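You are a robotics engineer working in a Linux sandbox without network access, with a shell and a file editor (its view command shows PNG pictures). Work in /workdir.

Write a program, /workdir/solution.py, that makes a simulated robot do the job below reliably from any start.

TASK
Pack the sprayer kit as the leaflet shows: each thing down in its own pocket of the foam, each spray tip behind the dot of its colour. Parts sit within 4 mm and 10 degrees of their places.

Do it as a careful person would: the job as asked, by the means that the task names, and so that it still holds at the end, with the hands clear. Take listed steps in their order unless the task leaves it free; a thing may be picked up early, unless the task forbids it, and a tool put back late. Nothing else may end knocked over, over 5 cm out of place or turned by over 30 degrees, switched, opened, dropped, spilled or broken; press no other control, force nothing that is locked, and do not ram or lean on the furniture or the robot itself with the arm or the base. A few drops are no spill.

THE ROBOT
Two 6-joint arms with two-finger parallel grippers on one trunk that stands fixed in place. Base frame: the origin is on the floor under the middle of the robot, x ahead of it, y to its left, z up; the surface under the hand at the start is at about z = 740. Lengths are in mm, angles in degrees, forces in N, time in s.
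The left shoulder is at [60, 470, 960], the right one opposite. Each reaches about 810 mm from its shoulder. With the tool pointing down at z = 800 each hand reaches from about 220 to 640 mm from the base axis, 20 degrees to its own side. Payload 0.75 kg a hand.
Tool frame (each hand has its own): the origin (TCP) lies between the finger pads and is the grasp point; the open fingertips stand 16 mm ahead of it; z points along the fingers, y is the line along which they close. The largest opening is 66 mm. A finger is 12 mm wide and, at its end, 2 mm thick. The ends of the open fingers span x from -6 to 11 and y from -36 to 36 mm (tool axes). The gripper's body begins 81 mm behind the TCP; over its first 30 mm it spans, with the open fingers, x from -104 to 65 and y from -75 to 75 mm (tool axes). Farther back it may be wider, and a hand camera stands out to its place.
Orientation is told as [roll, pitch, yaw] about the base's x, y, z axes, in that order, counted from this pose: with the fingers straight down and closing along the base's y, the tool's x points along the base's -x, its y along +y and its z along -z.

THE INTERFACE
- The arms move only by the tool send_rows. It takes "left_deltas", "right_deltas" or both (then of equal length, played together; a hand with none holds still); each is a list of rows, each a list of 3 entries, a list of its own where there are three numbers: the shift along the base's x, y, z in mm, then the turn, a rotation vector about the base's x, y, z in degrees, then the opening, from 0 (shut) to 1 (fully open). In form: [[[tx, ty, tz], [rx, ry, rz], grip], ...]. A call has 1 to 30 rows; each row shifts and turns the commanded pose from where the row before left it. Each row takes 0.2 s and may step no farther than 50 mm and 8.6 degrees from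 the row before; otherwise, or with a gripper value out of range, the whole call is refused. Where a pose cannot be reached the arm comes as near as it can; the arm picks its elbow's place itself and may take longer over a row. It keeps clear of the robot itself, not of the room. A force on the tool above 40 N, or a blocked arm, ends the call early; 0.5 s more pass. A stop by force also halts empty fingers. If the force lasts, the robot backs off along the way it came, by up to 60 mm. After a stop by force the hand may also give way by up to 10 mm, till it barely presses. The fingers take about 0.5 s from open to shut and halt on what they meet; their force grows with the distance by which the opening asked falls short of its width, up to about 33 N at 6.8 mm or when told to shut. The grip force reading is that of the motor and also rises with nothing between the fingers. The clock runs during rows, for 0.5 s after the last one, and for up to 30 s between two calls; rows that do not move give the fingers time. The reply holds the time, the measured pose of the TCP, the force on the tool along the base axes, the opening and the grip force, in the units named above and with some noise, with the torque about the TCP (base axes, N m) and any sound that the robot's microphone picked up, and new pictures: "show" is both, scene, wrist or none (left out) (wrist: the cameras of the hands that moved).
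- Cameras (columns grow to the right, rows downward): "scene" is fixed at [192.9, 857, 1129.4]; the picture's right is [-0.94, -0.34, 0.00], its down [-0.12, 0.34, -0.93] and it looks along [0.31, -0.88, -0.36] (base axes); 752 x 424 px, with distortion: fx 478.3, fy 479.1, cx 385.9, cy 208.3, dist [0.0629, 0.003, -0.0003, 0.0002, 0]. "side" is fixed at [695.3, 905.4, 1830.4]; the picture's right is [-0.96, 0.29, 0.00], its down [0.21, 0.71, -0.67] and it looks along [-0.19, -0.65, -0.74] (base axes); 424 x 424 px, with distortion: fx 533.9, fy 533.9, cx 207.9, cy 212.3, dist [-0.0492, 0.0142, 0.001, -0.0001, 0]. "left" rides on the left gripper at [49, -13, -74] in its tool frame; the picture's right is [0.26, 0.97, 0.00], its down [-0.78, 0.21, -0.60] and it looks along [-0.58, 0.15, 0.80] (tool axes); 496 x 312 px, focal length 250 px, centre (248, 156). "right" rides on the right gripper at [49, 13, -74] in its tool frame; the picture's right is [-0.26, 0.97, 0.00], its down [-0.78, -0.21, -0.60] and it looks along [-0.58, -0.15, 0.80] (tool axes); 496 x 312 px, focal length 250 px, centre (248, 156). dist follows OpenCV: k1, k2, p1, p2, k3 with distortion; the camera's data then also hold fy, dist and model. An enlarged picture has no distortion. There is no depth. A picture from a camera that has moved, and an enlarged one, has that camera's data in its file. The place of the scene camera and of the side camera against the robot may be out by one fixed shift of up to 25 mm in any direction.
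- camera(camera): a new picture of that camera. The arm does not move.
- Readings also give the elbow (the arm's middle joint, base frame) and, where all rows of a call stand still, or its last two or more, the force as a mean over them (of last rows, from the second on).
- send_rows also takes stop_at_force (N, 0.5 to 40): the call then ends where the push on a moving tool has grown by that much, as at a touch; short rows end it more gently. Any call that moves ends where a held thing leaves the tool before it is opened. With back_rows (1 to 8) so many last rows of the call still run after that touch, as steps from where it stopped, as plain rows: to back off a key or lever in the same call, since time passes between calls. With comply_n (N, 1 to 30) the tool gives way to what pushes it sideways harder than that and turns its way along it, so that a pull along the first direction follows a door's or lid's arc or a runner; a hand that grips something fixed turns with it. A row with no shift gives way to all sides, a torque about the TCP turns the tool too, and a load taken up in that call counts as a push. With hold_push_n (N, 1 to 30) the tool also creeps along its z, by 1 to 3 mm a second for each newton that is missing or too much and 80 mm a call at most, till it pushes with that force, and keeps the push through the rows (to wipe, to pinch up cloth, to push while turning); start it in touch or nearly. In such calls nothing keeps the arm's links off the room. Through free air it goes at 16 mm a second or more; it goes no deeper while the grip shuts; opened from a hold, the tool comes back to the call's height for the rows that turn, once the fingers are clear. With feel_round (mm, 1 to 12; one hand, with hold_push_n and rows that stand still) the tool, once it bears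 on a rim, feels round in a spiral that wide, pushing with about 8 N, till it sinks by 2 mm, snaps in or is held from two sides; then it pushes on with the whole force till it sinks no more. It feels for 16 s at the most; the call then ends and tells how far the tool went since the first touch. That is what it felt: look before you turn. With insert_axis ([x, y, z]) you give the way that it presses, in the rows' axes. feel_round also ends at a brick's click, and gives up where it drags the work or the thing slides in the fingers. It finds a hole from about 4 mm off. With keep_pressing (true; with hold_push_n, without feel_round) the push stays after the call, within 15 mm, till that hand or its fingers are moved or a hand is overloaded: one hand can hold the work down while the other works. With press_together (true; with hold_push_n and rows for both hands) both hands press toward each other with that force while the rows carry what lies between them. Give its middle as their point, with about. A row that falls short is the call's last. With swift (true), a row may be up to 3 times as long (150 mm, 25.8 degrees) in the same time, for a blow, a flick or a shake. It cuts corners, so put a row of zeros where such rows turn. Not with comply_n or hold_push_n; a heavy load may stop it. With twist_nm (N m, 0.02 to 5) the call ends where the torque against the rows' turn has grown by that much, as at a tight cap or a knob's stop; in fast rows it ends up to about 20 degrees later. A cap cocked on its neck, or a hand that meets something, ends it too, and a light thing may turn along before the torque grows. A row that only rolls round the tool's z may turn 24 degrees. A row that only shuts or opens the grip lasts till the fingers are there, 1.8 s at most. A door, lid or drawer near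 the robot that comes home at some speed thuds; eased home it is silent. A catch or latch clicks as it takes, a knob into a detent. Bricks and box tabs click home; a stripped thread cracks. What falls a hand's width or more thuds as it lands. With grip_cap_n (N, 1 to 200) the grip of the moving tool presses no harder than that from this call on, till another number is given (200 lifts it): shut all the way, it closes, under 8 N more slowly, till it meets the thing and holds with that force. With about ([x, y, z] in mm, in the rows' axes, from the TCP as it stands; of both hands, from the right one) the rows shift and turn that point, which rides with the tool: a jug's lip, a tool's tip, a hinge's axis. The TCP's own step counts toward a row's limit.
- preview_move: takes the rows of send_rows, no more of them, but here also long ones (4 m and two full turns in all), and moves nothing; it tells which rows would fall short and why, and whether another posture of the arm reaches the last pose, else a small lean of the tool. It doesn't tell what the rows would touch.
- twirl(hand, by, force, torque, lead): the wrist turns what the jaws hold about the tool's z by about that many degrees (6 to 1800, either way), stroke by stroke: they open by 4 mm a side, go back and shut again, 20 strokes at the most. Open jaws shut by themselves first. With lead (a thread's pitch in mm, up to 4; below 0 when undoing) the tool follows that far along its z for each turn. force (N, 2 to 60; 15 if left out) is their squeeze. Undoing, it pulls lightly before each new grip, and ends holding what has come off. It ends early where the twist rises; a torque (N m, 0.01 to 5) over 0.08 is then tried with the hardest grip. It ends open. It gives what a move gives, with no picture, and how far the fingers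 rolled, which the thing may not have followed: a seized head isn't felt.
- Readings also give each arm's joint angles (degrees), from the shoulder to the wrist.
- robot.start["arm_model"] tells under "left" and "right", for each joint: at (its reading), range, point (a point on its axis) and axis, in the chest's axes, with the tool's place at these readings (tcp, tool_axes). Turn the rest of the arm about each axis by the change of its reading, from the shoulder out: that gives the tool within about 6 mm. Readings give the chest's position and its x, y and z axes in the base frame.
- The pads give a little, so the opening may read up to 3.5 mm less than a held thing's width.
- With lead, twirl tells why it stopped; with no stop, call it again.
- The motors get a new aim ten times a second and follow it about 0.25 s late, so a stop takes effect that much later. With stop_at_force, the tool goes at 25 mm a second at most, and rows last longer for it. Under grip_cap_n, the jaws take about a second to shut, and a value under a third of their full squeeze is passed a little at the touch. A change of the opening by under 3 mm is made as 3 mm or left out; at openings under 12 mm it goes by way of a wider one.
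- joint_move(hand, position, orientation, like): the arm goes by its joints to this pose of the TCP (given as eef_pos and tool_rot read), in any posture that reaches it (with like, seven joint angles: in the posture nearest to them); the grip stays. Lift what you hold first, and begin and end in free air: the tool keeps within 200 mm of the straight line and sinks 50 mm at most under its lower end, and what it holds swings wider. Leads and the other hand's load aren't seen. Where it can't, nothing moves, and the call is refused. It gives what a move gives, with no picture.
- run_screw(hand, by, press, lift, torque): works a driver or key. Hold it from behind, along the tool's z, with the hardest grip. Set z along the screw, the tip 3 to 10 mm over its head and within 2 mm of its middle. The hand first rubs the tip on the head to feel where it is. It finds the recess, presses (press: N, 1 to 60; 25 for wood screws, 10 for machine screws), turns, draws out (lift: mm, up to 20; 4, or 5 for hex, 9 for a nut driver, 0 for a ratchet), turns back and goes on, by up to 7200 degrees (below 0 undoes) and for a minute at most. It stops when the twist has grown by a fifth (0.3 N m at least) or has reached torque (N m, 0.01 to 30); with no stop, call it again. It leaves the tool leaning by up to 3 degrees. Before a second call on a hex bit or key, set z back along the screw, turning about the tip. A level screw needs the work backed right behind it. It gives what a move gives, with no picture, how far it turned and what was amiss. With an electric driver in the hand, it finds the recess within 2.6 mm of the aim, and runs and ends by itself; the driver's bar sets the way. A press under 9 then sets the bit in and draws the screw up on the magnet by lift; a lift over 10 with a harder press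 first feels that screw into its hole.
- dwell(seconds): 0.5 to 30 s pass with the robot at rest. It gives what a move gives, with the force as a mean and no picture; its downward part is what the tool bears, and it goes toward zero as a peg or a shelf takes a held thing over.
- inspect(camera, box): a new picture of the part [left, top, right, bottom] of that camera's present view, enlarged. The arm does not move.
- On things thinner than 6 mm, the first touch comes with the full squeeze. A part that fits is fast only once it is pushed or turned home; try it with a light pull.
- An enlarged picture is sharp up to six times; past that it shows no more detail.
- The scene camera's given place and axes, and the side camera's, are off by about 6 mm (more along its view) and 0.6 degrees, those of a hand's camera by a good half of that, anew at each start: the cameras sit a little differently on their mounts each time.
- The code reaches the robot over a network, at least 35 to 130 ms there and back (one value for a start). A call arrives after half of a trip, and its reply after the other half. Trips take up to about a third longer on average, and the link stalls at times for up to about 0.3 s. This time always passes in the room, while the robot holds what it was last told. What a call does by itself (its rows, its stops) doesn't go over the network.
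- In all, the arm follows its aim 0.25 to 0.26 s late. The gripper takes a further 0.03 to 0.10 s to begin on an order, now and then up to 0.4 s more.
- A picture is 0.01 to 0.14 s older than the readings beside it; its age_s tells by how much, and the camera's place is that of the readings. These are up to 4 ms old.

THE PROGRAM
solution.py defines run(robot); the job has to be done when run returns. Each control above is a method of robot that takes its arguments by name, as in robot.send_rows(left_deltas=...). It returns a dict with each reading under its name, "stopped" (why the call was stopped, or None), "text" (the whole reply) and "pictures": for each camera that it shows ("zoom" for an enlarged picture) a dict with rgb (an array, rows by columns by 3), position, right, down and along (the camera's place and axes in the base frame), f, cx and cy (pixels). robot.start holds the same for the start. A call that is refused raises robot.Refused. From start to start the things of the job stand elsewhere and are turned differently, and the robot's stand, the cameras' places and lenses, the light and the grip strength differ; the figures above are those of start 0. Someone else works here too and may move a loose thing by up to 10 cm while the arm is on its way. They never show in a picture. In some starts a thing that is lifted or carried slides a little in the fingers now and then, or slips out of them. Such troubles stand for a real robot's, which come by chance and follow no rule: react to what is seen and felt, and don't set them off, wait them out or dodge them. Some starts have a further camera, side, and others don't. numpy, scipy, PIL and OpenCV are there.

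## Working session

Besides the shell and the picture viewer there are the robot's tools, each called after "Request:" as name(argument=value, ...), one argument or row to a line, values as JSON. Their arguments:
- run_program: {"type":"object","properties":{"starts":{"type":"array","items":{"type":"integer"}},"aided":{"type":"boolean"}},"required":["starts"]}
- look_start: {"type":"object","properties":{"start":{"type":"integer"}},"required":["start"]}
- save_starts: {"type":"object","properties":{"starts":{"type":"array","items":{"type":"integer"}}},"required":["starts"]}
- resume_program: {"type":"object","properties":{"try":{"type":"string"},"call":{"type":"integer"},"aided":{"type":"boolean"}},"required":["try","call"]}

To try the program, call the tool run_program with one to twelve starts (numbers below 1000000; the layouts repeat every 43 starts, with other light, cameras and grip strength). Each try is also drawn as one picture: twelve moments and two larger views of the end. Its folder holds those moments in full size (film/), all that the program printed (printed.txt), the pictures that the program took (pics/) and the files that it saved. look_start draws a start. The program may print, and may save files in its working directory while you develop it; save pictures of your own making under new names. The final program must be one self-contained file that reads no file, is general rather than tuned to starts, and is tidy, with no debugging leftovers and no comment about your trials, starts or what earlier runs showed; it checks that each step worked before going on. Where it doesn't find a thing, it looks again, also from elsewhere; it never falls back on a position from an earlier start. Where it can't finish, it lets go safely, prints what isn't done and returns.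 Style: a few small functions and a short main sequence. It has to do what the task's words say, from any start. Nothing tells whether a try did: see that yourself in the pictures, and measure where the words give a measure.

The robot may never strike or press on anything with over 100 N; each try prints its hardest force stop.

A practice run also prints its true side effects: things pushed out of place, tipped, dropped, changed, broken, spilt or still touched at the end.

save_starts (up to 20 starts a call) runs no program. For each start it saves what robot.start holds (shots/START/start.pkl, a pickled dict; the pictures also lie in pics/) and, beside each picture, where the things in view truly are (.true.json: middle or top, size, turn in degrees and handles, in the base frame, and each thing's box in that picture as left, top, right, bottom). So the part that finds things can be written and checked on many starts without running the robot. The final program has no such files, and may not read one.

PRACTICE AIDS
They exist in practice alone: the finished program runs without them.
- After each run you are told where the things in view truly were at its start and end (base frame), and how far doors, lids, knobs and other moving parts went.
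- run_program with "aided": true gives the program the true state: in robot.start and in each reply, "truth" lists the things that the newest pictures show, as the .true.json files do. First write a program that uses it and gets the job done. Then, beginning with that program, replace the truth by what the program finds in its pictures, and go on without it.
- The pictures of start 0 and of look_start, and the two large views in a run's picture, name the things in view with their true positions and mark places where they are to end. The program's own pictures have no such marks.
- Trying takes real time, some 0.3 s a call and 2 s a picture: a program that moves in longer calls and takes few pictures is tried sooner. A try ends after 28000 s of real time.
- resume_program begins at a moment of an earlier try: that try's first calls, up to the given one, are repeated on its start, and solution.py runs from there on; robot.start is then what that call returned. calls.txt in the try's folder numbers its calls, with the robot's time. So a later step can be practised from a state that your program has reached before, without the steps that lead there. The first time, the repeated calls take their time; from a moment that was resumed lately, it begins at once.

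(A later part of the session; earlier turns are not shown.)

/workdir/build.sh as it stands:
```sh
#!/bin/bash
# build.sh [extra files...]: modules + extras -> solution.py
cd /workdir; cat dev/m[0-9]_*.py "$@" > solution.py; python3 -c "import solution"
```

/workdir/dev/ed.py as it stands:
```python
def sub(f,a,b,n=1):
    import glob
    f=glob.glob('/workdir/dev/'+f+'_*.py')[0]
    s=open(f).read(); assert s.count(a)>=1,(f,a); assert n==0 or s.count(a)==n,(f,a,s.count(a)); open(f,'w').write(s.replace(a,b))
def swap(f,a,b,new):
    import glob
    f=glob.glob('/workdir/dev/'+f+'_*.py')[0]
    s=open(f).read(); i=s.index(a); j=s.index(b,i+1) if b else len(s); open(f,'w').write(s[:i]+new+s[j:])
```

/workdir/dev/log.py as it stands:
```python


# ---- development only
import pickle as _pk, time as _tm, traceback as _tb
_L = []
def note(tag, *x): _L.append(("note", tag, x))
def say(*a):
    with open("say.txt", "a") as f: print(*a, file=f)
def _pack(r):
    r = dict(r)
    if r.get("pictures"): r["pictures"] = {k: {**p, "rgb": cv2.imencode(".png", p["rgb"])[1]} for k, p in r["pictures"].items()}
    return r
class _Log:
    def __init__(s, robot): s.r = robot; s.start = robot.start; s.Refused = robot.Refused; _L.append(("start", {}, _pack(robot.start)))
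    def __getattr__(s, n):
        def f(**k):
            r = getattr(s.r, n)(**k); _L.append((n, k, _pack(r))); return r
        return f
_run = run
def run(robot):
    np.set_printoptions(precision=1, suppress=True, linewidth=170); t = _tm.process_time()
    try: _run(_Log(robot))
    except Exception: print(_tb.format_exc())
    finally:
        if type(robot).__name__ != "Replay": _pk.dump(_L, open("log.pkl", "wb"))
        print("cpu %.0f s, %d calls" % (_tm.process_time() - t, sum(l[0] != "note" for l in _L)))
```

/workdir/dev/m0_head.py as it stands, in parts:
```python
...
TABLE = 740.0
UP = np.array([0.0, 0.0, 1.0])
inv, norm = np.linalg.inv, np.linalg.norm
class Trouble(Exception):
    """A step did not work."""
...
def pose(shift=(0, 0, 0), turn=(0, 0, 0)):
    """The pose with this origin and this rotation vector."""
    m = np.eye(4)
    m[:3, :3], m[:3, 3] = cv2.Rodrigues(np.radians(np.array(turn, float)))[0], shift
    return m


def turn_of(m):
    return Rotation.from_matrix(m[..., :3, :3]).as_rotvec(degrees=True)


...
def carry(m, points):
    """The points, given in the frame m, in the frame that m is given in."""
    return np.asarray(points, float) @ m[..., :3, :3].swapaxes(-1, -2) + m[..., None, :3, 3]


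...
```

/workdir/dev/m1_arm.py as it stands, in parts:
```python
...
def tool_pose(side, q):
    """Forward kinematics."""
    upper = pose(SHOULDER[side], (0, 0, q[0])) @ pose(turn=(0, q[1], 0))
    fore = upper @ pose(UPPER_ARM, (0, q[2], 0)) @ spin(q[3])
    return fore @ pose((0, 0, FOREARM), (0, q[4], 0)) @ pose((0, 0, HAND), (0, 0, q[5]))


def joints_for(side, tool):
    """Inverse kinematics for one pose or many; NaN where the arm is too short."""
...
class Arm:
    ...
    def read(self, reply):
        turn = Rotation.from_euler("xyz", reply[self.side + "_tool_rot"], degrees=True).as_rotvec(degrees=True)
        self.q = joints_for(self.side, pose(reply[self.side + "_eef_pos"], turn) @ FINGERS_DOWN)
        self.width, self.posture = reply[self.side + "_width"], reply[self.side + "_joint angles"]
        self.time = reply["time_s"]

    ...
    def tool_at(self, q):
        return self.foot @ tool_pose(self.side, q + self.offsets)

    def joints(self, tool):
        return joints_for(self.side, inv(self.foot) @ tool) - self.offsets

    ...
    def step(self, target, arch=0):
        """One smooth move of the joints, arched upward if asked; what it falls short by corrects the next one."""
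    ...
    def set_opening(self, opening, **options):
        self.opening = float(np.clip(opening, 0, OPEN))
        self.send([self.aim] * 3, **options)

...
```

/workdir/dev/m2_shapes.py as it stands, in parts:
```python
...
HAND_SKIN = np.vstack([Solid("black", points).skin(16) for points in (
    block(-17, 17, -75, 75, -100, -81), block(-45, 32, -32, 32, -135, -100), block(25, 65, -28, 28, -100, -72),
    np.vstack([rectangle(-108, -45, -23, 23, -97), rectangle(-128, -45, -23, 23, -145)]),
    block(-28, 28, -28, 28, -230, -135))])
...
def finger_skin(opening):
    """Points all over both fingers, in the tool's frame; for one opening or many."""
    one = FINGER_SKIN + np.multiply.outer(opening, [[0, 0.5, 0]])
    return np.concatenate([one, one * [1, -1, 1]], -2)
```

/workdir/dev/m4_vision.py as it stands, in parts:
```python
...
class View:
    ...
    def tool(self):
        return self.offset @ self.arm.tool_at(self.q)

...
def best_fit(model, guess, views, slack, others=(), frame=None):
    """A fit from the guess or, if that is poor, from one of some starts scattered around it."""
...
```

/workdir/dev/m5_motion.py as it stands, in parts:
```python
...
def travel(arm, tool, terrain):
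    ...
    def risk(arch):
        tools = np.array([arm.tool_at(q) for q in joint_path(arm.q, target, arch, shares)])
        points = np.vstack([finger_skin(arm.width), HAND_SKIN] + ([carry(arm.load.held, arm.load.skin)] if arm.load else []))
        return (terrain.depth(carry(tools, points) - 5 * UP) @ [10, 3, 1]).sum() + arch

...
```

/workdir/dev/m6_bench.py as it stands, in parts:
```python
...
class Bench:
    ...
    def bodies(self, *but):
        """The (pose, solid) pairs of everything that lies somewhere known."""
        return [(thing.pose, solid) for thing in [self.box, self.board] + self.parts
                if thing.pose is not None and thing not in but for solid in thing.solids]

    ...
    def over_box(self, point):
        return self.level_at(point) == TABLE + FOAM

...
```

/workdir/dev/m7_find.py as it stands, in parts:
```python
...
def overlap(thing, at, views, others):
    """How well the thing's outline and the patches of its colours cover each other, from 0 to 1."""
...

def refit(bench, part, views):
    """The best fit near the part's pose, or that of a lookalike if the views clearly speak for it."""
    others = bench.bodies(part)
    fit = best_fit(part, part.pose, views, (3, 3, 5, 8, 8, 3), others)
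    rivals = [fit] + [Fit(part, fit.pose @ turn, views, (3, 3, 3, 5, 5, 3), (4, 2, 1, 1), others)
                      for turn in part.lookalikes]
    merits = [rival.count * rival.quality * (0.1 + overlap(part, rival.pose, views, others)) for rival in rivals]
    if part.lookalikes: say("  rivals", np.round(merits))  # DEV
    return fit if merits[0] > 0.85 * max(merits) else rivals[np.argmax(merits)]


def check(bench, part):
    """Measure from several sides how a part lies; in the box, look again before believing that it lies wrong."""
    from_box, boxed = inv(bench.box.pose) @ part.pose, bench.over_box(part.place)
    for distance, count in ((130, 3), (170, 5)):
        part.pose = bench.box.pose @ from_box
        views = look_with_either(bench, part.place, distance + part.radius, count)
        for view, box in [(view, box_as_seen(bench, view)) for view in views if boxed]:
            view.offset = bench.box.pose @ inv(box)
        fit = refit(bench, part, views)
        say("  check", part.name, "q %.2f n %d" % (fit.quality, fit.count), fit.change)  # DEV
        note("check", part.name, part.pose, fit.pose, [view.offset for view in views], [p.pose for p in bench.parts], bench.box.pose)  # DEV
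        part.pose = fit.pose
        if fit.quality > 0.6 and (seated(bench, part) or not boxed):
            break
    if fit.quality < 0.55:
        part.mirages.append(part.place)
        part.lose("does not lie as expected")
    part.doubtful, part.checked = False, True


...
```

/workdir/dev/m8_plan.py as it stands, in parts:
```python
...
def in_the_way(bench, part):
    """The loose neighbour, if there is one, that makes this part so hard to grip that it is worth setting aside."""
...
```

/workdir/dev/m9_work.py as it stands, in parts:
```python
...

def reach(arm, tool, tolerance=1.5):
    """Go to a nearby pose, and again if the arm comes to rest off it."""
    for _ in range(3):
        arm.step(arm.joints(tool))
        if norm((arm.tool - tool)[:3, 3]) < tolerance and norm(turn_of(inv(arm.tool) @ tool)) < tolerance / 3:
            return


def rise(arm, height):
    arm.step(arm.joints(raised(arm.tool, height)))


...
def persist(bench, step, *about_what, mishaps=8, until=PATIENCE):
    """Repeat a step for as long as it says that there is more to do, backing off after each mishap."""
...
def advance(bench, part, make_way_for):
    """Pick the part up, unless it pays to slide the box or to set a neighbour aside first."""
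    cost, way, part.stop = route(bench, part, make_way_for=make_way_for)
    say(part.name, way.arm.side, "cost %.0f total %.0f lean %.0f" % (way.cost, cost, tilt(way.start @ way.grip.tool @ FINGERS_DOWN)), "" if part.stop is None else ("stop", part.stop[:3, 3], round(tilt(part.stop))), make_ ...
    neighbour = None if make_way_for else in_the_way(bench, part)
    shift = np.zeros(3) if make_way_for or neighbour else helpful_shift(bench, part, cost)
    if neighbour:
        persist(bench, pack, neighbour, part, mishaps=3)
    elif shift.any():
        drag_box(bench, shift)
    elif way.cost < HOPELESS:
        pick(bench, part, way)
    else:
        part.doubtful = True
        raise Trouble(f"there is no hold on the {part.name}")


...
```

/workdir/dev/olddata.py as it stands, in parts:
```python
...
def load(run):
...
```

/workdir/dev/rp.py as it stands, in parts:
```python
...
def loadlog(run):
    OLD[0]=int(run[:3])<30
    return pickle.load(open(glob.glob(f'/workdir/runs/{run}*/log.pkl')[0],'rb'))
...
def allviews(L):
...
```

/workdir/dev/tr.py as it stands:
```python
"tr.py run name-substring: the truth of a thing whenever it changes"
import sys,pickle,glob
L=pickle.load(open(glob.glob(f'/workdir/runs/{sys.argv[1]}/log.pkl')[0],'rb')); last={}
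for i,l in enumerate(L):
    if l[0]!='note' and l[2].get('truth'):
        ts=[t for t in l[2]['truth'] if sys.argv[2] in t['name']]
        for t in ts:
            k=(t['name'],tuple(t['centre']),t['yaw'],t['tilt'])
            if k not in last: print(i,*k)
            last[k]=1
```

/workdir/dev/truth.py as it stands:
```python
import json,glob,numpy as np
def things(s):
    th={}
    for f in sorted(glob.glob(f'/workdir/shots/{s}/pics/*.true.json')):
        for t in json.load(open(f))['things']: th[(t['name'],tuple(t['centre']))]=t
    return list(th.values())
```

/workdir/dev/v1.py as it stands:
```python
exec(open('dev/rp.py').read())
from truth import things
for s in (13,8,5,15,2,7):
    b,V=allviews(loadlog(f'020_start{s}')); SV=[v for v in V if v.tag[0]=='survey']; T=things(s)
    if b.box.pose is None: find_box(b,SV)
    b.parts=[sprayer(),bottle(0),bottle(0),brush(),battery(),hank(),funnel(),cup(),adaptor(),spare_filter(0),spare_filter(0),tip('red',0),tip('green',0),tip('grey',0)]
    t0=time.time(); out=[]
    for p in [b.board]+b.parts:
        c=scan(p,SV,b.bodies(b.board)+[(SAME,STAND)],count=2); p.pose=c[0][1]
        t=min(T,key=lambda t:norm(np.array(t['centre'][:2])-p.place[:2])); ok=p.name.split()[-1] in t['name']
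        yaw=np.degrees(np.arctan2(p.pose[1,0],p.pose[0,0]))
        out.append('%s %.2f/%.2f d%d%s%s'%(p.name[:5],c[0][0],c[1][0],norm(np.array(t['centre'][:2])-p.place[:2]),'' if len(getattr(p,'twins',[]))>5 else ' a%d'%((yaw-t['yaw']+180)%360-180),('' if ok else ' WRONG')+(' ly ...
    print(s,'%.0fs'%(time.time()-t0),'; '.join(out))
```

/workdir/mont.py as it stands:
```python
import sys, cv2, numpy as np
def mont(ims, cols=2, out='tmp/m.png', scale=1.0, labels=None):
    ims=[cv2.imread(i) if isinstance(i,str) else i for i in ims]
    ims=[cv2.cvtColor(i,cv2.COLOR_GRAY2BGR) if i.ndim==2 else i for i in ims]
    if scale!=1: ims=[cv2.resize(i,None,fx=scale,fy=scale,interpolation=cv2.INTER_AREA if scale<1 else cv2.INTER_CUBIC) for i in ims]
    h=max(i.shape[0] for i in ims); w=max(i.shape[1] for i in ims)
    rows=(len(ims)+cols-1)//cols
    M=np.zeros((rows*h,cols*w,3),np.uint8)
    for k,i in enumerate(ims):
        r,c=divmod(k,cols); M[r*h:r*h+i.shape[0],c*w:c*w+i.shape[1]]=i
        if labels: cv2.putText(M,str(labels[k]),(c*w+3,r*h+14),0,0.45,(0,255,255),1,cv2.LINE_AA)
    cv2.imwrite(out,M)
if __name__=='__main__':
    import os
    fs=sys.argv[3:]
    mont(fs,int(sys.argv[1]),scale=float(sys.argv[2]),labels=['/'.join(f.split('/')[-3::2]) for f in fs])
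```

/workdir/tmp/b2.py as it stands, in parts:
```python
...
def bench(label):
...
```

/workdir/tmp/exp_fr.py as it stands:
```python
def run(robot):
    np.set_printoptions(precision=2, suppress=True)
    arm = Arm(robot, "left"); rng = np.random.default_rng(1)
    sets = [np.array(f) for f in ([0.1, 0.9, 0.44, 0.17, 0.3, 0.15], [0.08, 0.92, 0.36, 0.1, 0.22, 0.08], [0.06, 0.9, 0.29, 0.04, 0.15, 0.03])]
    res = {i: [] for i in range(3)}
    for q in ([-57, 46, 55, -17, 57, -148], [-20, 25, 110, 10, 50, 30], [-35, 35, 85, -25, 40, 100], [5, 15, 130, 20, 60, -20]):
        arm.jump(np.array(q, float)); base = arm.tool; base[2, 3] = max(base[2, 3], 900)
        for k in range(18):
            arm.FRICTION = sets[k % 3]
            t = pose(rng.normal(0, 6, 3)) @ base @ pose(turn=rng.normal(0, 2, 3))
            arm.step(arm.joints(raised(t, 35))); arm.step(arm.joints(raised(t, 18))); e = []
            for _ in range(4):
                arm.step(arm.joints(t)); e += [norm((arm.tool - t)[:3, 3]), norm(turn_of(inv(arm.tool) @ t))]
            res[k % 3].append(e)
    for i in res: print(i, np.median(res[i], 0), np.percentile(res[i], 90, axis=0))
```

```bash
cd /workdir && cat > tmp/e.py <<'EOF'
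import sys; sys.path.insert(0,'dev')
from ed import *
sub('m1','[0.1, 0.9, 0.44, 0.17, 0.3, 0.15]','[0.08, 0.92, 0.36, 0.1, 0.22, 0.08]')
swap('m9','def reach(','def rise(','''def reach(arm, tool, tolerance=1.5):
    """Go to a nearby pose, and again if the arm comes to rest off it."""
    for allowed in tolerance * np.array([1, 1.3, 1.6, 2]):
        arm.step(arm.joints(tool))
        if norm((arm.tool - tool)[:3, 3]) < allowed and norm(turn_of(inv(arm.tool) @ tool)) < allowed / 2.5:
            return


''')
sub('m9','''        persist(bench, pack, neighbour, part, mishaps=3)
''','''        persist(bench, pack, neighbour, part, mishaps=3)
        if in_the_way(bench, part) is neighbour:
            raise Trouble(f"the {neighbour.name} is still in the way of the {part.name}")
''')
EOF
python3 tmp/e.py; ./build.sh dev/log.py; cat > tmp/mv.py <<'EOF'
import sys,pickle,glob,numpy as np
for f in sorted(glob.glob('/workdir/runs/0[23]*/log.pkl')):
    if len(sys.argv)>1 and not any(f.split('/')[-2].startswith(a) for a in sys.argv[1:]): continue
    L=pickle.load(open(f,'rb')); last={}
    for i,l in enumerate(L):
        if l[0]=='note' or not l[2].get('truth'): continue
        for t in l[2]['truth']:
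            c=np.array(t['centre']); old=last.setdefault(t['name'],[])
            n=sum(x['name']==t['name'] for x in L[0][2].get('truth',[]))
            if old and c[2]<768 and all(o[2]<768 or n>1 for o in old[-1:]) and min(np.linalg.norm(c-o) for o in old)>12:
                nxt=[x[2][0] for x in L[i:] if x[0]=='note' and x[1]=='close'][:1]
                print(f.split('/')[-2],i,'t',l[2]['time_s'],t['name'],c,'moved %.0f'%min(np.linalg.norm(c-o) for o in old),'next close:',nxt)
            old.append(c)
EOF
python3 tmp/mv.py 02 03 | tail -30; grep -h -B1 'check brush' runs/03[01]*/say.txt | grep rivals | tr '\n' ' ' | cut -c1-1200
```

```text
030_start9 0 t 0.0 refill bottle [344. 275. 762.] moved 130 next close: ['sprayer']
030_start9 0 t 0.0 spray tip [ 566. -449.  755.] moved 181 next close: ['sprayer']
030_start9 0 t 0.0 spray tip [ 477. -218.  755.] moved 68 next close: ['sprayer']
030_start9 0 t 0.0 spare filter [ 315. -335.  764.] moved 201 next close: ['sprayer']
031_start46 0 t 0.0 refill bottle [352. 170. 762.] moved 97 next close: ['sprayer']
031_start46 0 t 0.0 spray tip [ 581. -441.  755.] moved 184 next close: ['sprayer']
031_start46 0 t 0.0 spray tip [ 458. -313.  755.] moved 67 next close: ['sprayer']
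031_start46 0 t 0.0 spare filter [ 509. -558.  756.] moved 273 next close: ['sprayer']
031_start47 0 t 0.0 refill bottle [365. 237. 762.] moved 204 next close: ['sprayer']
031_start47 0 t 0.0 spray tip [ 658. -512.  755.] moved 186 next close: ['sprayer']
031_start47 0 t 0.0 spray tip [ 611. -254.  755.] moved 262 next close: ['sprayer']
031_start47 0 t 0.0 spare filter [ 296. -349.  756.] moved 199 next close: ['sprayer']
031_start55 0 t 0.0 refill bottle [333. 483. 762.] moved 307 next close: ['sprayer']
031_start55 0 t 0.0 spray tip [ 476. -392.  755.] moved 92 next close: ['sprayer']
031_start55 0 t 0.0 spray tip [ 557. -264.  755.] moved 86 next close: ['sprayer']
031_start55 0 t 0.0 spare filter [ 339. -317.  764.] moved 109 next close: ['sprayer']
031_start58 0 t 0.0 refill bottle [378. 315. 762.] moved 205 next close: ['bottle']
031_start58 0 t 0.0 spray tip [ 624. -380.  755.] moved 59 next close: ['bottle']
031_start58 0 t 0.0 spray tip [ 554. -281.  755.] moved 84 next close: ['bottle']
031_start58 0 t 0.0 spare filter [ 680. -336.  756.] moved 290 next close: ['bottle']
031_start59 0 t 0.0 refill bottle [418.  65. 762.] moved 268 next close: ['sprayer']
031_start59 0 t 0.0 spray tip [ 641. -517.  755.] moved 160 next close: ['sprayer']
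031_start59 0 t 0.0 spray tip [ 589. -299.  755.] moved 67 next close: ['sprayer']
031_start59 0 t 0.0 spare filter [ 411. -457.  756.] moved 294 next close: ['sprayer']
031_start59 431 t 753.7 refill bottle [426.  48. 764.] moved 19 next close: ['bottle']
031_start61 0 t 0.0 refill bottle [301. 200. 762.] moved 119 next close: ['sprayer']
031_start61 0 t 0.0 spray tip [ 437. -513.  755.] moved 132 next close: ['sprayer']
031_start61 0 t 0.0 spray tip [ 599. -302.  755.] moved 252 next close: ['sprayer']
031_start61 0 t 0.0 spare filter [ 604. -226.  756.] moved 257 next close: ['sprayer']
031_start61 577 t 882.2 dosing cup [ 508. -694.  761.] moved 71 next close: ['battery']
  rivals [23. 21. 18.]   rivals [22. 16. 19.]   rivals [24. 20. 12.]   rivals [22. 20. 15.]   rivals [44. 22. 31.]   rivals [71. 44. 61.]   rivals [22. 21. 13.]   rivals [27. 18. 26.]   rivals [33. 18. 29.]   rivals [32. 18. 29.]   rivals [28. 20. 27.]   rivals [29. 22. 27.]   rivals [37. 20. 27.]   rivals [66. 34. 56.]   rivals [22. 20. 12.]   rivals [28. 20. 29.]   rivals [32. 19. 32.]   rivals [44. 35. 53.]   rivals [31. 22. 33.]   rivals [46. 35. 48.]   rivals [31. 24. 35.]   rivals [49. 43. 31.]   rivals [31. 25. 31.]   rivals [45. 34. 47.]   rivals [31. 20. 31.]   rivals [43. 33. 50.]   rivals [31. 22. 35.]   rivals [49. 35. 30.]   rivals [31. 19. 32.]   rivals [43. 33. 52.]   rivals [29. 21. 34.]   rivals [42. 32. 38.]   rivals [29. 20. 42.]   rivals [49. 36. 46.]   rivals [29. 19. 39.]   rivals [47. 35. 34.]   rivals [20. 15. 35.]   rivals [44. 37. 42.]   rivals [22. 19. 27.]   rivals [38. 35. 44.]   rivals [28. 19. 24.]   rivals [24. 22. 23.]   rivals [27. 18. 29.]   rivals [22. 19. 22.]   rivals [30. 18. 20.]   rivals [45. 35. 45.]   rivals [23. 20. 26.]   rivals [34. 17. 31.] 
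```

```bash
cd /workdir && python3 tmp/mv.py 02 03 | grep -v ' 0 t 0.0' | cut -c1-140 | tail -24; python3 - <<'EOF'
import pickle,glob,numpy as np
L=pickle.load(open('/workdir/runs/031_start61/log.pkl','rb'))
for i in range(570,590):
    n,k,r=L[i]
    if n=='note': print(i,k,r[0] if isinstance(r[0],str) else ''); continue
    T=[t['centre'] for t in r.get('truth',[]) if 'cup' in t['name']]
    print(i,n,r['time_s'],r.get('right_eef_pos'),T)
EOF
```

```text
022_start12 158 t 355.0 refill bottle [430. 235. 762.] moved 53 next close: ['bottle']
022_start12 586 t 787.5 charging adaptor [ 599. -397.  753.] moved 44 next close: ['adaptor']
022_start9 254 t 437.4 banded cable hank [283.  87. 749.] moved 31 next close: ['cable hank']
024_start1 690 t 998.4 spare filter [ 227. -337.  764.] moved 17 next close: ['adaptor']
024_start1 693 t 1010.2 spare filter [ 191. -384.  757.] moved 60 next close: ['adaptor']
024_start1 693 t 1010.2 kitting board [ 248. -314.  746.] moved 23 next close: ['adaptor']
024_start15 1169 t 1683.3 spray tip [ 696. -305.  755.] moved 70 next close: ['red tip']
024_start4 218 t 392.1 refill bottle [532. 254. 762.] moved 67 next close: ['bottle']
024_start4 1880 t 2569.9 spare filter [ 467. -302.  760.] moved 77 next close: ['filter']
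026_start16 453 t 907.3 refill bottle [407.  28. 764.] moved 20 next close: ['bottle']
026_start8 1104 t 1405.7 spray tip [210.  46. 766.] moved 75 next close: ['grey tip']
027_start17 401 t 629.9 refill bottle [339. 149. 762.] moved 46 next close: ['bottle']
027_start18 582 t 1000.5 spare battery [ 618. -482.  749.] moved 83 next close: ['battery']
027_start9 1391 t 2056.7 dosing cup [ 604. -203.  761.] moved 51 next close: ['cup']
028_start8 454 t 733.6 spare battery [ 249. -539.  749.] moved 12 next close: ['battery']
028_start8 1114 t 1885.3 spray tip [213. -36. 755.] moved 12 next close: ['grey tip']
030_start17 468 t 734.1 banded cable hank [267.  92. 749.] moved 55 next close: ['cable hank']
030_start18 280 t 514.6 refill bottle [283.  99. 762.] moved 30 next close: ['bottle']
031_start59 431 t 753.7 refill bottle [426.  48. 764.] moved 19 next close: ['bottle']
031_start61 577 t 882.2 dosing cup [ 508. -694.  761.] moved 71 next close: ['battery']
570 send_rows 868.1 [445.0, -623.9, 820.0] [[533.0, -628.0, 761.0]]Traceback (most recent call last):
  File "<stdin>", line 7, in <module>
KeyError: 'time_s'
```

```bash
cd /workdir && python3 - <<'EOF'
import pickle,glob,numpy as np
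L=pickle.load(open('/workdir/runs/031_start61/log.pkl','rb'))
for i in list(range(536,582)):
    n,k,r=L[i]
    if n=='note': print(i,k,r[0] if isinstance(r[0],str) else ''); continue
    T=[(t['centre'],t['yaw']) for t in r.get('truth',[]) if 'cup' in t['name']]
    if n=='camera' or i>566 or i%3==0: print(i,n,r.get('time_s'),r.get('right_eef_pos'),r.get('right_tool_rot'),T)
EOF
```

```text
536 camera None None None [([533.0, -628.0, 761.0], -151.0)]
537 close red tip
540 camera None None None [([533.0, -628.0, 761.0], -151.0)]
541 close red tip
543 send_rows 835.3 [562.5, -550.3, 789.4] [1.5, -3.7, -106.2] [([533.0, -628.0, 761.0], -151.0)]
546 send_rows 839.4 [562.8, -550.3, 770.0] [1.5, -3.8, -106.2] [([533.0, -628.0, 761.0], -151.0)]
547 camera None None None [([533.0, -628.0, 761.0], -151.0)]
548 grip red tip
549 send_rows 841.8 [562.9, -550.9, 850.6] [1.0, -4.1, -106.7] [([533.0, -628.0, 761.0], -151.0)]
550 camera None None None [([533.0, -628.0, 761.0], -151.0)]
551 held red tip
552 send_rows 847.9 [432.1, -625.8, 857.3] [-3.9, 0.6, 20.5] [([533.0, -628.0, 761.0], -151.0)]
553 camera None None None [([533.0, -628.0, 761.0], -151.0)]
554 held red tip
555 send_rows 850.4 [432.5, -625.4, 782.5] [-3.1, 0.6, 21.3] [([533.0, -628.0, 761.0], -151.0)]
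558 send_rows 853.0 [431.7, -625.5, 774.2] [-2.9, 0.9, 21.2] [([533.0, -628.0, 761.0], -151.0)]
561 send_rows 855.3 [433.1, -625.5, 769.9] [-2.9, 0.9, 21.3] [([533.0, -628.0, 761.0], -151.0)]
564 send_rows 857.6 [434.0, -625.7, 769.7] [-3.1, 0.8, 21.2] [([533.0, -628.0, 761.0], -151.0)]
567 send_rows 860.8 [435.4, -626.0, 770.0] [-3.4, 0.7, 21.3] [([533.0, -628.0, 761.0], -151.0)]
568 send_rows 862.8 [435.8, -627.1, 799.4] [-3.6, 0.9, 21.4] [([533.0, -628.0, 761.0], -151.0)]
569 send_rows 865.0 [435.6, -628.7, 854.9] [-3.8, 1.1, 21.1] [([533.0, -628.0, 761.0], -151.0)]
570 send_rows 868.1 [445.0, -623.9, 820.0] [5.0, 28.6, 51.4] [([533.0, -628.0, 761.0], -151.0)]
571 camera None None None [([533.0, -628.0, 761.0], -151.0)]
572 send_rows 872.0 [474.8, -593.0, 803.2] [56.2, 29.5, 136.3] [([533.0, -628.0, 761.0], -151.0)]
573 camera None None None [([533.0, -628.0, 761.0], -151.0)]
574 send_rows 876.6 [398.0, -639.5, 808.0] [-6.1, -10.6, 51.9] [([533.0, -628.0, 761.0], -151.0)]
575 camera None None None [([533.0, -628.0, 761.0], -151.0)]
576 check red tip
577 send_rows 882.2 [608.7, -568.8, 846.0] [-25.4, 21.7, 93.1] [([508.0, -694.0, 761.0], -180.0)]
578 camera None None None [([508.0, -694.0, 761.0], -180.0)]
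579 close battery
580 send_rows 884.3 [605.6, -546.3, 807.7] [-25.6, 22.4, 93.4] [([508.0, -694.0, 761.0], -180.0)]
581 camera None None None [([508.0, -694.0, 761.0], -180.0)]
```

```bash
cd /workdir && cat > tmp/c4.py <<'EOF'
exec(open('/workdir/dev/rp.py').read())
L=loadlog('031_start61'); b,V=allviews(L); arm=b.arms[1]
arm.read(L[574][2]); t=tool_pose('right',arm.q)
for d,r,g in L[577][1]['right_deltas']:
    p=t[:3,3]+d; t=pose(turn=r)@t; t[:3,3]=p
    T=arm.tool_at(joints_for('right',t)); P=carry(T,np.vstack([finger_skin(66),HAND_SKIN]))
    dd=np.hypot(np.maximum(norm(P[:,:2]-[533,-628],axis=1)-18.5,0),np.maximum(P[:,2]-782,0)); print(T[:3,3].round(),'%.0f'%dd.min(),end=' | ')
EOF
python3 tmp/c4.py
```

```text
[ 399. -647.  801.] 90 | [ 405. -647.  801.] 84 | [ 415. -647.  801.] 74 | [ 429. -647.  801.] 60 | [ 446. -646.  803.] 44 | [ 467. -643.  805.] 26 | [ 490. -638.  809.] 18 | [ 514. -631.  813.] 24 | [ 538. -621.  819.] 12 | [ 559. -611.  824.] 15 | [ 577. -600.  830.] 24 | [ 590. -592.  834.] 34 | [ 598. -586.  837.] 42 | [ 601. -584.  838.] 45 | [ 601. -584.  838.] 45 | 
```

```bash
cd /workdir && cat > tmp/e.py <<'EOF'
import sys; sys.path.insert(0,'dev')
from ed import *
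sub('m5','- 5 * UP)','- 12 * UP)')
swap('m7','def refit(','def check(','''def lookalikes(bench, part, at):
    """The turns in which the part may just as well lie: down in a pocket, only those that are no wider."""
    sunk = bench.over_box(at[:3, 3]) and carry(at, part.points)[:, 2].min() < TABLE + FOAM - 4
    widest = np.ptp(part.points, axis=0) + (3 if sunk else np.inf)
    return [turn for turn in part.lookalikes if (np.ptp(carry(turn, part.points), axis=0) < widest).all()]


def refit(bench, part, views):
    """The best fit near the part's pose, or that of a lookalike if the views clearly speak for it."""
    others = bench.bodies(part)
    fit = best_fit(part, part.pose, views, (3, 3, 5, 8, 8, 3), others)
    rivals = [fit] + [Fit(part, fit.pose @ turn, views, (3, 3, 3, 5, 5, 3), (4, 2, 1, 1), others)
                      for turn in lookalikes(bench, part, fit.pose)]
    merits = [rival.count * rival.quality * (0.1 + overlap(part, rival.pose, views, others)) for rival in rivals]
    if part.lookalikes: say("  rivals", np.round(merits))  # DEV
    return fit if merits[0] > 0.85 * max(merits) else rivals[np.argmax(merits)]


''')
EOF
python3 tmp/e.py; python3 - <<'EOF'
import pickle,glob,numpy as np
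for f in sorted(glob.glob('/workdir/runs/0[123]*/log.pkl')):
    L=pickle.load(open(f,'rb'))
    for i,l in enumerate(L):
        if l[0]!='note' and l[2].get('stopped') and 'force on the tool' not in l[2]['stopped']:
            g=[(x[2][0],j) for j,x in enumerate(L[:i]) if x[0]=='note' and x[1]=='grip'][-1:]
            print(f.split('/')[-2],i,g,l[2]['stopped'][:130])
EOF
```

```text
022_start12 586 [('adaptor', 585)] stopped in row 9 (right hand): the held thing left the tool; the commanded pose is now the measured one
022_start9 500 [('funnel', 465)] stopped in row 3 (right hand): the held thing left the tool; the commanded pose is now the measured one
023_start10 155 [('bottle', 142)] stopped in row 3 (left hand): it sank and bears again, or is held from two sides; the commanded pose is now the measured one
023_start10 749 [('brush', 734)] stopped in row 3 (left hand): it sank and bears again, or is held from two sides; the commanded pose is now the measured one
023_start10 892 [('grey tip', 876)] stopped in row 3 (right hand): it sank and bears again, or is held from two sides; the commanded pose is now the measured one
023_start10 926 [('green tip', 909)] stopped in row 3 (right hand): it sank and bears again, or is held from two sides; the commanded pose is now the measured one
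023_start10 958 [('red tip', 942)] stopped in row 3 (right hand): it sank and bears again, or is held from two sides; the commanded pose is now the measured one
023_start10 1032 [('filter', 1015)] stopped in row 3 (right hand): it sank and bears again, or is held from two sides; the commanded pose is now the measured one
023_start7 233 [('cable hank', 218)] stopped in row 3 (left hand): it sank and bears again, or is held from two sides; the commanded pose is now the measured one
023_start7 285 [('battery', 249)] stopped in row 3 (right hand): it sank and bears again, or is held from two sides; the commanded pose is now the measured one
023_start7 359 [('brush', 344)] stopped in row 3 (left hand): it sank and bears again, or is held from two sides; the commanded pose is now the measured one
023_start7 439 [('cup', 423)] stopped in row 3 (right hand): it sank and bears again, or is held from two sides; the commanded pose is now the measured one
023_start7 635 [('green tip', 621)] stopped in row 3 (right hand): it sank and bears again, or is held from two sides; the commanded pose is now the measured one
023_start7 664 [('red tip', 650)] stopped in row 3 (right hand): it sank and bears again, or is held from two sides; the commanded pose is now the measured one
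023_start7 693 [('filter', 680)] stopped in row 3 (right hand): it sank and bears again, or is held from two sides; the commanded pose is now the measured one
024_start1 401 [('battery', 343)] stopped in row 8 (right hand): the arm was blocked; the commanded pose is now the measured one
024_start1 403 [('battery', 343)] stopped in row 3 (right hand): the arm was blocked; the commanded pose is now the measured one
024_start1 405 [('battery', 343)] stopped in row 2 (right hand): the arm was blocked; the commanded pose is now the measured one
024_start1 407 [('battery', 343)] stopped in row 2 (right hand): the arm was blocked; the commanded pose is now the measured one
024_start1 409 [('battery', 343)] stopped in row 2 (right hand): the arm was blocked; the commanded pose is now the measured one
024_start1 411 [('battery', 343)] stopped in row 2 (right hand): the arm was blocked (forearm on something outside); the commanded pose is now the measured one
024_start1 413 [('battery', 343)] stopped in row 2 (right hand): the arm was blocked; the commanded pose is now the measured one
024_start1 418 [('battery', 343)] stopped in row 2 (right hand): the arm was blocked (hand on the robot's body); the commanded pose is now the measured one
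024_start1 421 [('battery', 343)] stopped in row 2 (right hand): the arm was blocked (hand on the robot's body); the commanded pose is now the measured one
024_start1 423 [('battery', 343)] stopped in row 2 (right hand): the arm was blocked (hand on the robot's body); the commanded pose is now the measured one
024_start1 431 [('battery', 343)] stopped in row 8 (right hand): the arm was blocked (hand on the robot's body); the commanded pose is now the measured one
024_start1 438 [('battery', 343)] stopped in row 6 (right hand): the arm was blocked (hand on the robot's body); the commanded pose is now the measured one
024_start1 498 [('brush', 453)] stopped in row 10 (right hand): the arm was blocked (forearm on something outside); the commanded pose is now the measured one
024_start1 500 [('brush', 453)] stopped in row 3 (right hand): the arm was blocked (forearm on something outside); the commanded pose is now the measured one
024_start1 502 [('brush', 453)] stopped in row 2 (right hand): the arm was blocked; the commanded pose is now the measured one
024_start1 504 [('brush', 453)] stopped in row 3 (right hand): the arm was blocked (forearm on something outside); the commanded pose is now the measured one
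024_start1 722 [('brush', 453)] stopped in row 20 (right hand): the arm was blocked; the commanded pose is now the measured one
024_start4 1396 [('brush', 1395)] stopped in row 5 (right hand): the held thing left the tool; the commanded pose is now the measured one
028_start8 423 [('battery', 422)] stopped in row 8 (right hand): the held thing left the tool; the commanded pose is now the measured one
028_start8 454 [('battery', 453)] stopped in row 7 (right hand): the held thing left the tool; the commanded pose is now the measured one
```

```bash
cd /workdir && cat > dev/drop.py <<'EOF'

# ---- development only: injected drops
_rise, _travel, _plan = rise, travel, {}
def _due(arm, kind):
    if not arm.load: return False
    if not _plan:
        r = np.random.default_rng(int(abs(arm.robot.start["left_eef_pos"][0] * 1000 + arm.robot.start["left_ft_force"][0] * 10 + arm.robot.start["right_ft_force"][1] * 100)))
        names = ["sprayer", "bottle", "cable hank", "battery", "brush", "adaptor", "cup", "funnel", "grey tip", "red tip", "filter"]
        _plan.update({n: (r.choice(["lift", "travel"]), r.uniform(0.35, 1)) for n in r.choice(names, 5, replace=False)}); _plan[None] = None
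        say("PLAN", _plan)
    if _plan.get(arm.load.name, (0,))[0] == kind: return _plan.pop(arm.load.name)[1]
def _drop(arm, what):
    arm.set_opening(arm.load.width + 12); arm.set_opening(0); note("drop", arm.load.name)
    raise Trouble(f"INJECTED drop of {arm.load.name} {what} at {arm.tool[:3, 3].round()}")
def rise(arm, height):
    f = height == LIFT and _due(arm, "lift")
    _rise(arm, height * (f or 1))
    if f: _drop(arm, "lift %.2f" % f)
def travel(arm, tool, terrain):
    f = _due(arm, "travel")
    if f: tool = arm.tool_at(arm.q + f * (arm.joints(tool) - arm.q)); tool[2, 3] = max(tool[2, 3], 865)
    _travel(arm, tool, terrain)
    if f: _drop(arm, "travel %.2f" % f)
EOF
./build.sh dev/log.py dev/drop.py
```

```text
(no output)
```

Request:
run_program(
  starts=[49,50,53,54],
  aided=true,
)

```text
start 49: the program ran to its end; ended at 3672 s after 1778 calls; force stops 1, the hardest at 40 N; side effects: none; picture: runs/034_start49/film.png
truly, at the start (base frame, mm): kit box middle [454.0, 9.0, 772.0], turned -87.0 degrees; cordless sprayer middle [567.0, 352.0, 764.0], turned -92.0 degrees; refill bottle middle [521.0, 291.0, 762.0], turned -87.0 degrees; refill bottle middle [351.0, 261.0, 762.0], turned -90.0 degrees; cleaning brush middle [310.0, 401.0, 748.0], turned -94.0 degrees; spare battery middle [451.0, -378.0, 757.0], turned -87.0 degrees; banded cable hank middle [384.0, 382.0, 749.0], turned -130.0 degrees; small funnel middle [655.0, -248.0, 762.0], turned -60.0 degrees; dosing cup middle [565.0, -294.0, 761.0], turned 33.0 degrees; charging adaptor middle [569.0, -471.0, 761.0], turned 53.0 degrees; spray tip middle [487.0, -311.0, 755.0], turned -35.0 degrees; spray tip middle [536.0, -367.0, 755.0], turned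 -60.0 degrees; spray tip middle [545.0, -227.0, 755.0], turned -86.0 degrees; spare filter middle [293.0, -204.0, 756.0], turned 76.0 degrees; spare filter middle [314.0, -311.0, 749.0], turned 97.0 degrees; kitting board middle [391.0, -317.0, 746.0], turned -81.0 degrees
truly, at the end (base frame, mm): kit box middle [456.0, 9.0, 772.0], turned -87.0 degrees; cordless sprayer middle [475.0, 61.0, 777.0], turned -87.0 degrees; refill bottle middle [430.0, -41.0, 777.0], turned -87.0 degrees; refill bottle middle [429.0, 21.0, 777.0], turned -87.0 degrees; cleaning brush middle [349.0, 115.0, 778.0], turned -87.0 degrees; spare battery middle [354.0, 13.0, 777.0], turned -87.0 degrees; banded cable hank middle [357.0, -80.0, 778.0], turned -88.0 degrees; small funnel middle [550.0, -111.0, 780.0], turned -38.0 degrees; dosing cup middle [491.0, -91.0, 778.0], turned 42.0 degrees; charging adaptor middle [492.0, -137.0, 778.0], turned 93.0 degrees; spray tip middle [443.0, -85.0, 780.0], turned 18.0 degrees; spray tip middle [444.0, -115.0, 780.0], turned 141.0 degrees; spray tip middle [447.0, -141.0, 785.0], turned 23.0 degrees; spare filter middle [399.0, -98.0, 780.0], turned 61.0 degrees; spare filter middle [401.0, -138.0, 780.0], turned -172.0 degrees; kitting board middle [391.0, -317.0, 746.0], turned -81.0 degrees
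INJECTED drop of sprayer lift 0.64 at [556. 362. 832.]
INJECTED drop of cable hank travel 1.00 at [360. -78. 878.]
INJECTED drop of battery lift 0.60 at [ 455. -383.  823.]
INJECTED drop of funnel travel 0.98 at [ 548. -113.  889.]
INJECTED drop of grey tip travel 0.89 at [ 450. -153.  875.]
the grey tip does not lie as expected
there is no hold on the grey tip
there is no hold on the grey tip
there is no hold on the grey tip
the grey tip does not lie as expected
the right arm cannot reach that far
the right arm cannot reach that far
the box is not where it was
the green tip does not go into its pocket
the green tip does not go into its pocket
the green tip does not go into its pocket
the red tip is not where it was
the filter does not go into its pocket
the sprayer does not lie as expected
the left arm was stopped: it cannot get there
the grey tip does not lie as expected
the left arm was stopped: stopped in row 5 (left hand): the force on the tool passed its limit at 40 N (the readings are from after the stop); the commanded pose is now the measured one
the grey tip does not lie as expected
there is no hold on the grey tip
there is no hold on the grey tip
there is no hold on the grey tip
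there is no hold on the grey tip
there is no hold on the grey tip
Not done: not known to lie in its pocket: grey tip
cpu 751 s, 1779 calls

start 50: the program ran to its end; ended at 4177 s after 1651 calls; force stops 0; side effects: none; picture: runs/034_start50/film.png
truly, at the start (base frame, mm): kit box middle [482.0, 4.0, 772.0], turned -94.0 degrees; cordless sprayer middle [569.0, 343.0, 764.0], turned -97.0 degrees; refill bottle middle [477.0, 276.0, 762.0], turned -95.0 degrees; refill bottle middle [357.0, 251.0, 762.0], turned 91.0 degrees; cleaning brush middle [479.0, 510.0, 748.0], turned -30.0 degrees; spare battery middle [417.0, -482.0, 749.0], turned 28.0 degrees; banded cable hank middle [411.0, 374.0, 749.0], turned -110.0 degrees; small funnel middle [583.0, -245.0, 762.0], turned -88.0 degrees; dosing cup middle [586.0, -466.0, 761.0], turned 71.0 degrees; charging adaptor middle [669.0, -246.0, 761.0], turned -154.0 degrees; spray tip middle [473.0, -257.0, 755.0], turned -105.0 degrees; spray tip middle [533.0, -341.0, 755.0], turned -85.0 degrees; spray tip middle [525.0, -262.0, 755.0], turned 12.0 degrees; spare filter middle [466.0, -346.0, 756.0], turned -46.0 degrees; spare filter middle [605.0, -405.0, 756.0], turned 46.0 degrees; kitting board middle [378.0, -310.0, 746.0], turned -90.0 degrees
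truly, at the end (base frame, mm): kit box middle [471.0, 4.0, 772.0], turned -94.0 degrees; cordless sprayer middle [583.0, 203.0, 764.0], turned -75.0 degrees; refill bottle middle [444.0, 19.0, 777.0], turned -94.0 degrees; refill bottle middle [440.0, -43.0, 777.0], turned -94.0 degrees; cleaning brush middle [375.0, 122.0, 778.0], turned -94.0 degrees; spare battery middle [368.0, 19.0, 777.0], turned -94.0 degrees; banded cable hank middle [363.0, -74.0, 778.0], turned -94.0 degrees; small funnel middle [550.0, -127.0, 780.0], turned -49.0 degrees; dosing cup middle [493.0, -101.0, 778.0], turned 127.0 degrees; charging adaptor middle [488.0, -147.0, 778.0], turned -94.0 degrees; spray tip middle [447.0, -88.0, 780.0], turned 80.0 degrees; spray tip middle [444.0, -119.0, 780.0], turned -58.0 degrees; spray tip middle [442.0, -149.0, 780.0], turned -155.0 degrees; spare filter middle [399.0, -135.0, 780.0], turned 87.0 degrees; spare filter middle [402.0, -96.0, 780.0], turned 96.0 degrees; kitting board middle [378.0, -310.0, 746.0], turned -90.0 degrees
the left arm was stopped: stopped in row 12 (left hand): the held thing left the tool; the commanded pose is now the measured one
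the sprayer is not to be seen
the sprayer does not lie as expected
the sprayer does not lie as expected
there is no hold on the sprayer
there is no hold on the sprayer
there is no hold on the sprayer
there is no hold on the sprayer
there is no hold on the sprayer
there is no hold on the sprayer
there is no hold on the sprayer
the sprayer is still in the way of the bottle
there is no hold on the sprayer
there is no hold on the sprayer
there is no hold on the sprayer
the sprayer is still in the way of the bottle
there is no hold on the sprayer
there is no hold on the sprayer
there is no hold on the sprayer
the sprayer is still in the way of the bottle
there is no hold on the sprayer
there is no hold on the sprayer
there is no hold on the sprayer
the sprayer is still in the way of the bottle
there is no hold on the sprayer
there is no hold on the sprayer
there is no hold on the sprayer
the sprayer is still in the way of the bottle
there is no hold on the sprayer
there is no hold on the sprayer
there is no hold on the sprayer
the sprayer is still in the way of the bottle
there is no hold on the sprayer
there is no hold on the sprayer
there is no hold on the sprayer
the sprayer is still in the way of the bottle
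there is no hold on the sprayer
there is no hold on the sprayer
there is no hold on the sprayer
the sprayer is still in the way of the bottle
INJECTED drop of bottle travel 0.46 at [391. 357. 868.]
INJECTED drop of battery travel 0.39 at [ 483. -299.  866.]
INJECTED drop of cup lift 0.61 at [ 587. -457.  827.]
INJECTED drop of grey tip lift 0.79 at [ 530. -264.  831.]
INJECTED drop of filter lift 0.90 at [ 606. -398.  845.]
the sprayer does not lie as expected
the sprayer is not to be seen
the sprayer is not to be seen
the sprayer is not to be seen
the sprayer is not to be seen
the sprayer is not to be seen
the sprayer is not to be seen
the sprayer is not to be seen
the bottle needs a second look
Not done: not known to lie in its pocket: sprayer
cpu 1199 s, 1652 calls

start 53: the program ran to its end; ended at 2526 s after 1247 calls; force stops 0; side effects: none; picture: runs/034_start53/film.png
truly, at the start (base frame, mm): kit box middle [425.0, -27.0, 772.0], turned -89.0 degrees; cordless sprayer middle [532.0, 334.0, 764.0], turned -109.0 degrees; refill bottle middle [481.0, 273.0, 762.0], turned -108.0 degrees; refill bottle middle [280.0, 229.0, 762.0], turned -150.0 degrees; cleaning brush middle [312.0, 455.0, 748.0], turned -19.0 degrees; spare battery middle [516.0, -394.0, 749.0], turned -12.0 degrees; banded cable hank middle [365.0, 214.0, 749.0], turned 100.0 degrees; small funnel middle [422.0, -516.0, 762.0], turned 172.0 degrees; dosing cup middle [597.0, -476.0, 761.0], turned 145.0 degrees; charging adaptor middle [617.0, -273.0, 761.0], turned 19.0 degrees; spray tip middle [503.0, -333.0, 755.0], turned -96.0 degrees; spray tip middle [418.0, -366.0, 755.0], turned -169.0 degrees; spray tip middle [408.0, -318.0, 755.0], turned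 -104.0 degrees; spare filter middle [432.0, -239.0, 756.0], turned 6.0 degrees; spare filter middle [525.0, -253.0, 756.0], turned -79.0 degrees; kitting board middle [328.0, -360.0, 746.0], turned -90.0 degrees
truly, at the end (base frame, mm): kit box middle [415.0, -24.0, 772.0], turned -89.0 degrees; cordless sprayer middle [438.0, 26.0, 777.0], turned -89.0 degrees; refill bottle middle [387.0, -13.0, 777.0], turned -89.0 degrees; refill bottle middle [389.0, -75.0, 777.0], turned -89.0 degrees; cleaning brush middle [309.0, 85.0, 778.0], turned -89.0 degrees; spare battery middle [313.0, -18.0, 777.0], turned -89.0 degrees; banded cable hank middle [314.0, -112.0, 778.0], turned -88.0 degrees; small funnel middle [506.0, -145.0, 780.0], turned 104.0 degrees; dosing cup middle [448.0, -124.0, 778.0], turned -99.0 degrees; charging adaptor middle [617.0, -273.0, 761.0], turned 19.0 degrees; spray tip middle [399.0, -118.0, 780.0], turned -80.0 degrees; spray tip middle [399.0, -149.0, 780.0], turned -171.0 degrees; spray tip middle [400.0, -180.0, 780.0], turned -130.0 degrees; spare filter middle [355.0, -131.0, 780.0], turned -58.0 degrees; spare filter middle [355.0, -171.0, 780.0], turned -100.0 degrees; kitting board middle [328.0, -360.0, 746.0], turned -90.0 degrees
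INJECTED drop of sprayer lift 0.62 at [522. 346. 830.]
the sprayer does not go into its pocket
the sprayer does not go into its pocket
the bottle needs a second look
INJECTED drop of battery travel 0.95 at [338. -25. 874.]
there is no hold on the adaptor
there is no hold on the adaptor
there is no hold on the adaptor
there is no hold on the adaptor
there is no hold on the adaptor
there is no hold on the adaptor
there is no hold on the adaptor
there is no hold on the adaptor
INJECTED drop of funnel lift 0.68 at [ 420. -519.  841.]
INJECTED drop of red tip travel 0.68 at [ 441. -188.  873.]
there is no hold on the adaptor
there is no hold on the adaptor
there is no hold on the adaptor
there is no hold on the adaptor
there is no hold on the adaptor
there is no hold on the adaptor
there is no hold on the adaptor
there is no hold on the adaptor
Not done: not known to lie in its pocket: adaptor
cpu 435 s, 1248 calls

start 54: the program ran to its end; ended at 3123 s after 1491 calls; force stops 0; side effects: none; picture: runs/034_start54/film.png
truly, at the start (base frame, mm): kit box middle [511.0, 13.0, 772.0], turned -92.0 degrees; cordless sprayer middle [558.0, 389.0, 764.0], turned -94.0 degrees; refill bottle middle [492.0, 281.0, 762.0], turned -115.0 degrees; refill bottle middle [354.0, 293.0, 762.0], turned -110.0 degrees; cleaning brush middle [358.0, 391.0, 748.0], turned 90.0 degrees; spare battery middle [320.0, -142.0, 749.0], turned 83.0 degrees; banded cable hank middle [355.0, 544.0, 749.0], turned 43.0 degrees; small funnel middle [576.0, -234.0, 762.0], turned 162.0 degrees; dosing cup middle [581.0, -410.0, 761.0], turned 170.0 degrees; charging adaptor middle [586.0, -311.0, 761.0], turned -26.0 degrees; spray tip middle [497.0, -348.0,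 755.0], turned -116.0 degrees; spray tip middle [507.0, -399.0, 755.0], turned -62.0 degrees; spray tip middle [486.0, -260.0, 755.0], turned -58.0 degrees; spare filter middle [440.0, -456.0, 756.0], turned -23.0 degrees; spare filter middle [644.0, -373.0, 756.0], turned 155.0 degrees; kitting board middle [378.0, -310.0, 746.0], turned -90.0 degrees
truly, at the end (base frame, mm): kit box middle [504.0, 12.0, 772.0], turned -92.0 degrees; cordless sprayer middle [530.0, 60.0, 777.0], turned -92.0 degrees; refill bottle middle [477.0, 24.0, 777.0], turned -92.0 degrees; refill bottle middle [475.0, -37.0, 777.0], turned -92.0 degrees; cleaning brush middle [405.0, 126.0, 778.0], turned -92.0 degrees; spare battery middle [401.0, 24.0, 777.0], turned -92.0 degrees; banded cable hank middle [503.0, 74.0, 806.0], turned -86.0 degrees; small funnel middle [587.0, -116.0, 780.0], turned 174.0 degrees; dosing cup middle [531.0, -92.0, 778.0], turned 168.0 degrees; charging adaptor middle [525.0, -138.0, 778.0], turned 88.0 degrees; spray tip middle [484.0, -81.0, 780.0], turned 47.0 degrees; spray tip middle [482.0, -112.0, 780.0], turned -45.0 degrees; spray tip middle [480.0, -141.0, 780.0], turned -27.0 degrees; spare filter middle [438.0, -91.0, 780.0], turned 178.0 degrees; spare filter middle [436.0, -131.0, 780.0], turned -109.0 degrees; kitting board middle [378.0, -310.0, 746.0], turned -90.0 degrees
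INJECTED drop of sprayer travel 0.88 at [547. 106. 882.]
the left arm was stopped: it cannot get there
INJECTED drop of cable hank travel 0.83 at [481.  47. 870.]
the cable hank is not to be seen
something is in the way of the left hand
something is in the way of the left hand
something is in the way of the left hand
something is in the way of the left hand
something is in the way of the left hand
something is in the way of the left hand
INJECTED drop of grey tip lift 0.65 at [ 483. -270.  823.]
INJECTED drop of red tip lift 0.53 at [ 491. -356.  815.]
INJECTED drop of filter travel 0.73 at [ 453. -194.  865.]
something is in the way of the left hand
the left arm was stopped: it cannot get there
something is in the way of the left hand
something is in the way of the left hand
something is in the way of the left hand
something is in the way of the left hand
something is in the way of the left hand
something is in the way of the left hand
Not done: not known to lie in its pocket: cable hank
cpu 527 s, 1492 calls
```

```bash
cd /workdir; grep -v '^     \|  box\|held' runs/034_start53/say.txt | grep 'adaptor\|rivals' | head -14 | cut -c1-170; python3 dev/tr.py 034_start53 adaptor; sed -n 1,30p tmp/v1.py
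```

```text
  find adaptor 0.77 (array([ 610.3, -272.5,  761. ]), 0) [0.77, 0.77, 0.57, 0.47, 0.03, 0.03]
PLAN {np.str_('battery'): (np.str_('travel'), 0.9529766948216081), np.str_('sprayer'): (np.str_('lift'), 0.6229491743522184), np.str_('red tip'): (np.str_('travel'), 0.67
  rivals [30. 31.]
  rivals [51. 54.]
  rivals [26. 26.]
  rivals [45. 45.]
  rivals [19. 24.]
  rivals [37. 37.]
  rivals [32. 21.]
adaptor right cost 510 total 554 lean 15 ('stop', array([ 482., -414.,  740.]), 0) None
TROUBLE there is no hold on the adaptor 
  rivals [345. 161. 267. 141.]
  check adaptor q 0.93 n 383 [ 0.1 -0.8 -0.3 -0.2  0.5  0.5  0. ]
adaptor right cost 508 total 551 lean 5 ('stop', array([ 426., -450.,  740.]), 0) None
0 charging adaptor (617.0, -273.0, 761.0) 19.0 0
import sys; sys.path.insert(0,'/workdir/dev')
from rp import *
run,name=sys.argv[1:3]; first=int(sys.argv[3]) if len(sys.argv)>3 else 0; N=int(sys.argv[4]) if len(sys.argv)>4 else 16
L=loadlog(run); b,V=allviews(L); P=allparts()[name]
ims=[]
for i,l in enumerate(L):
    if l[0]!='note' or l[1] not in('close','grip','held','check') or l[2][0]!=name: continue
    vs=[v for v in V if v.i<i]
    if l[1]=='check':
        offs=l[2][3]
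        for v,o in zip(vs[-len(offs):],offs):
            v.offset=o; ims.append(show(v,P,l[2][2],half=70,text='check %d'%v.i,box=l[2][5]))
    else: ims.append(show(vs[-1],P,l[2][2],half=110 if l[1]!='close' else 60,text='%s %d'%(l[1],vs[-1].i)))
print(len(ims))
sheet(ims[first:first+N],4)
```

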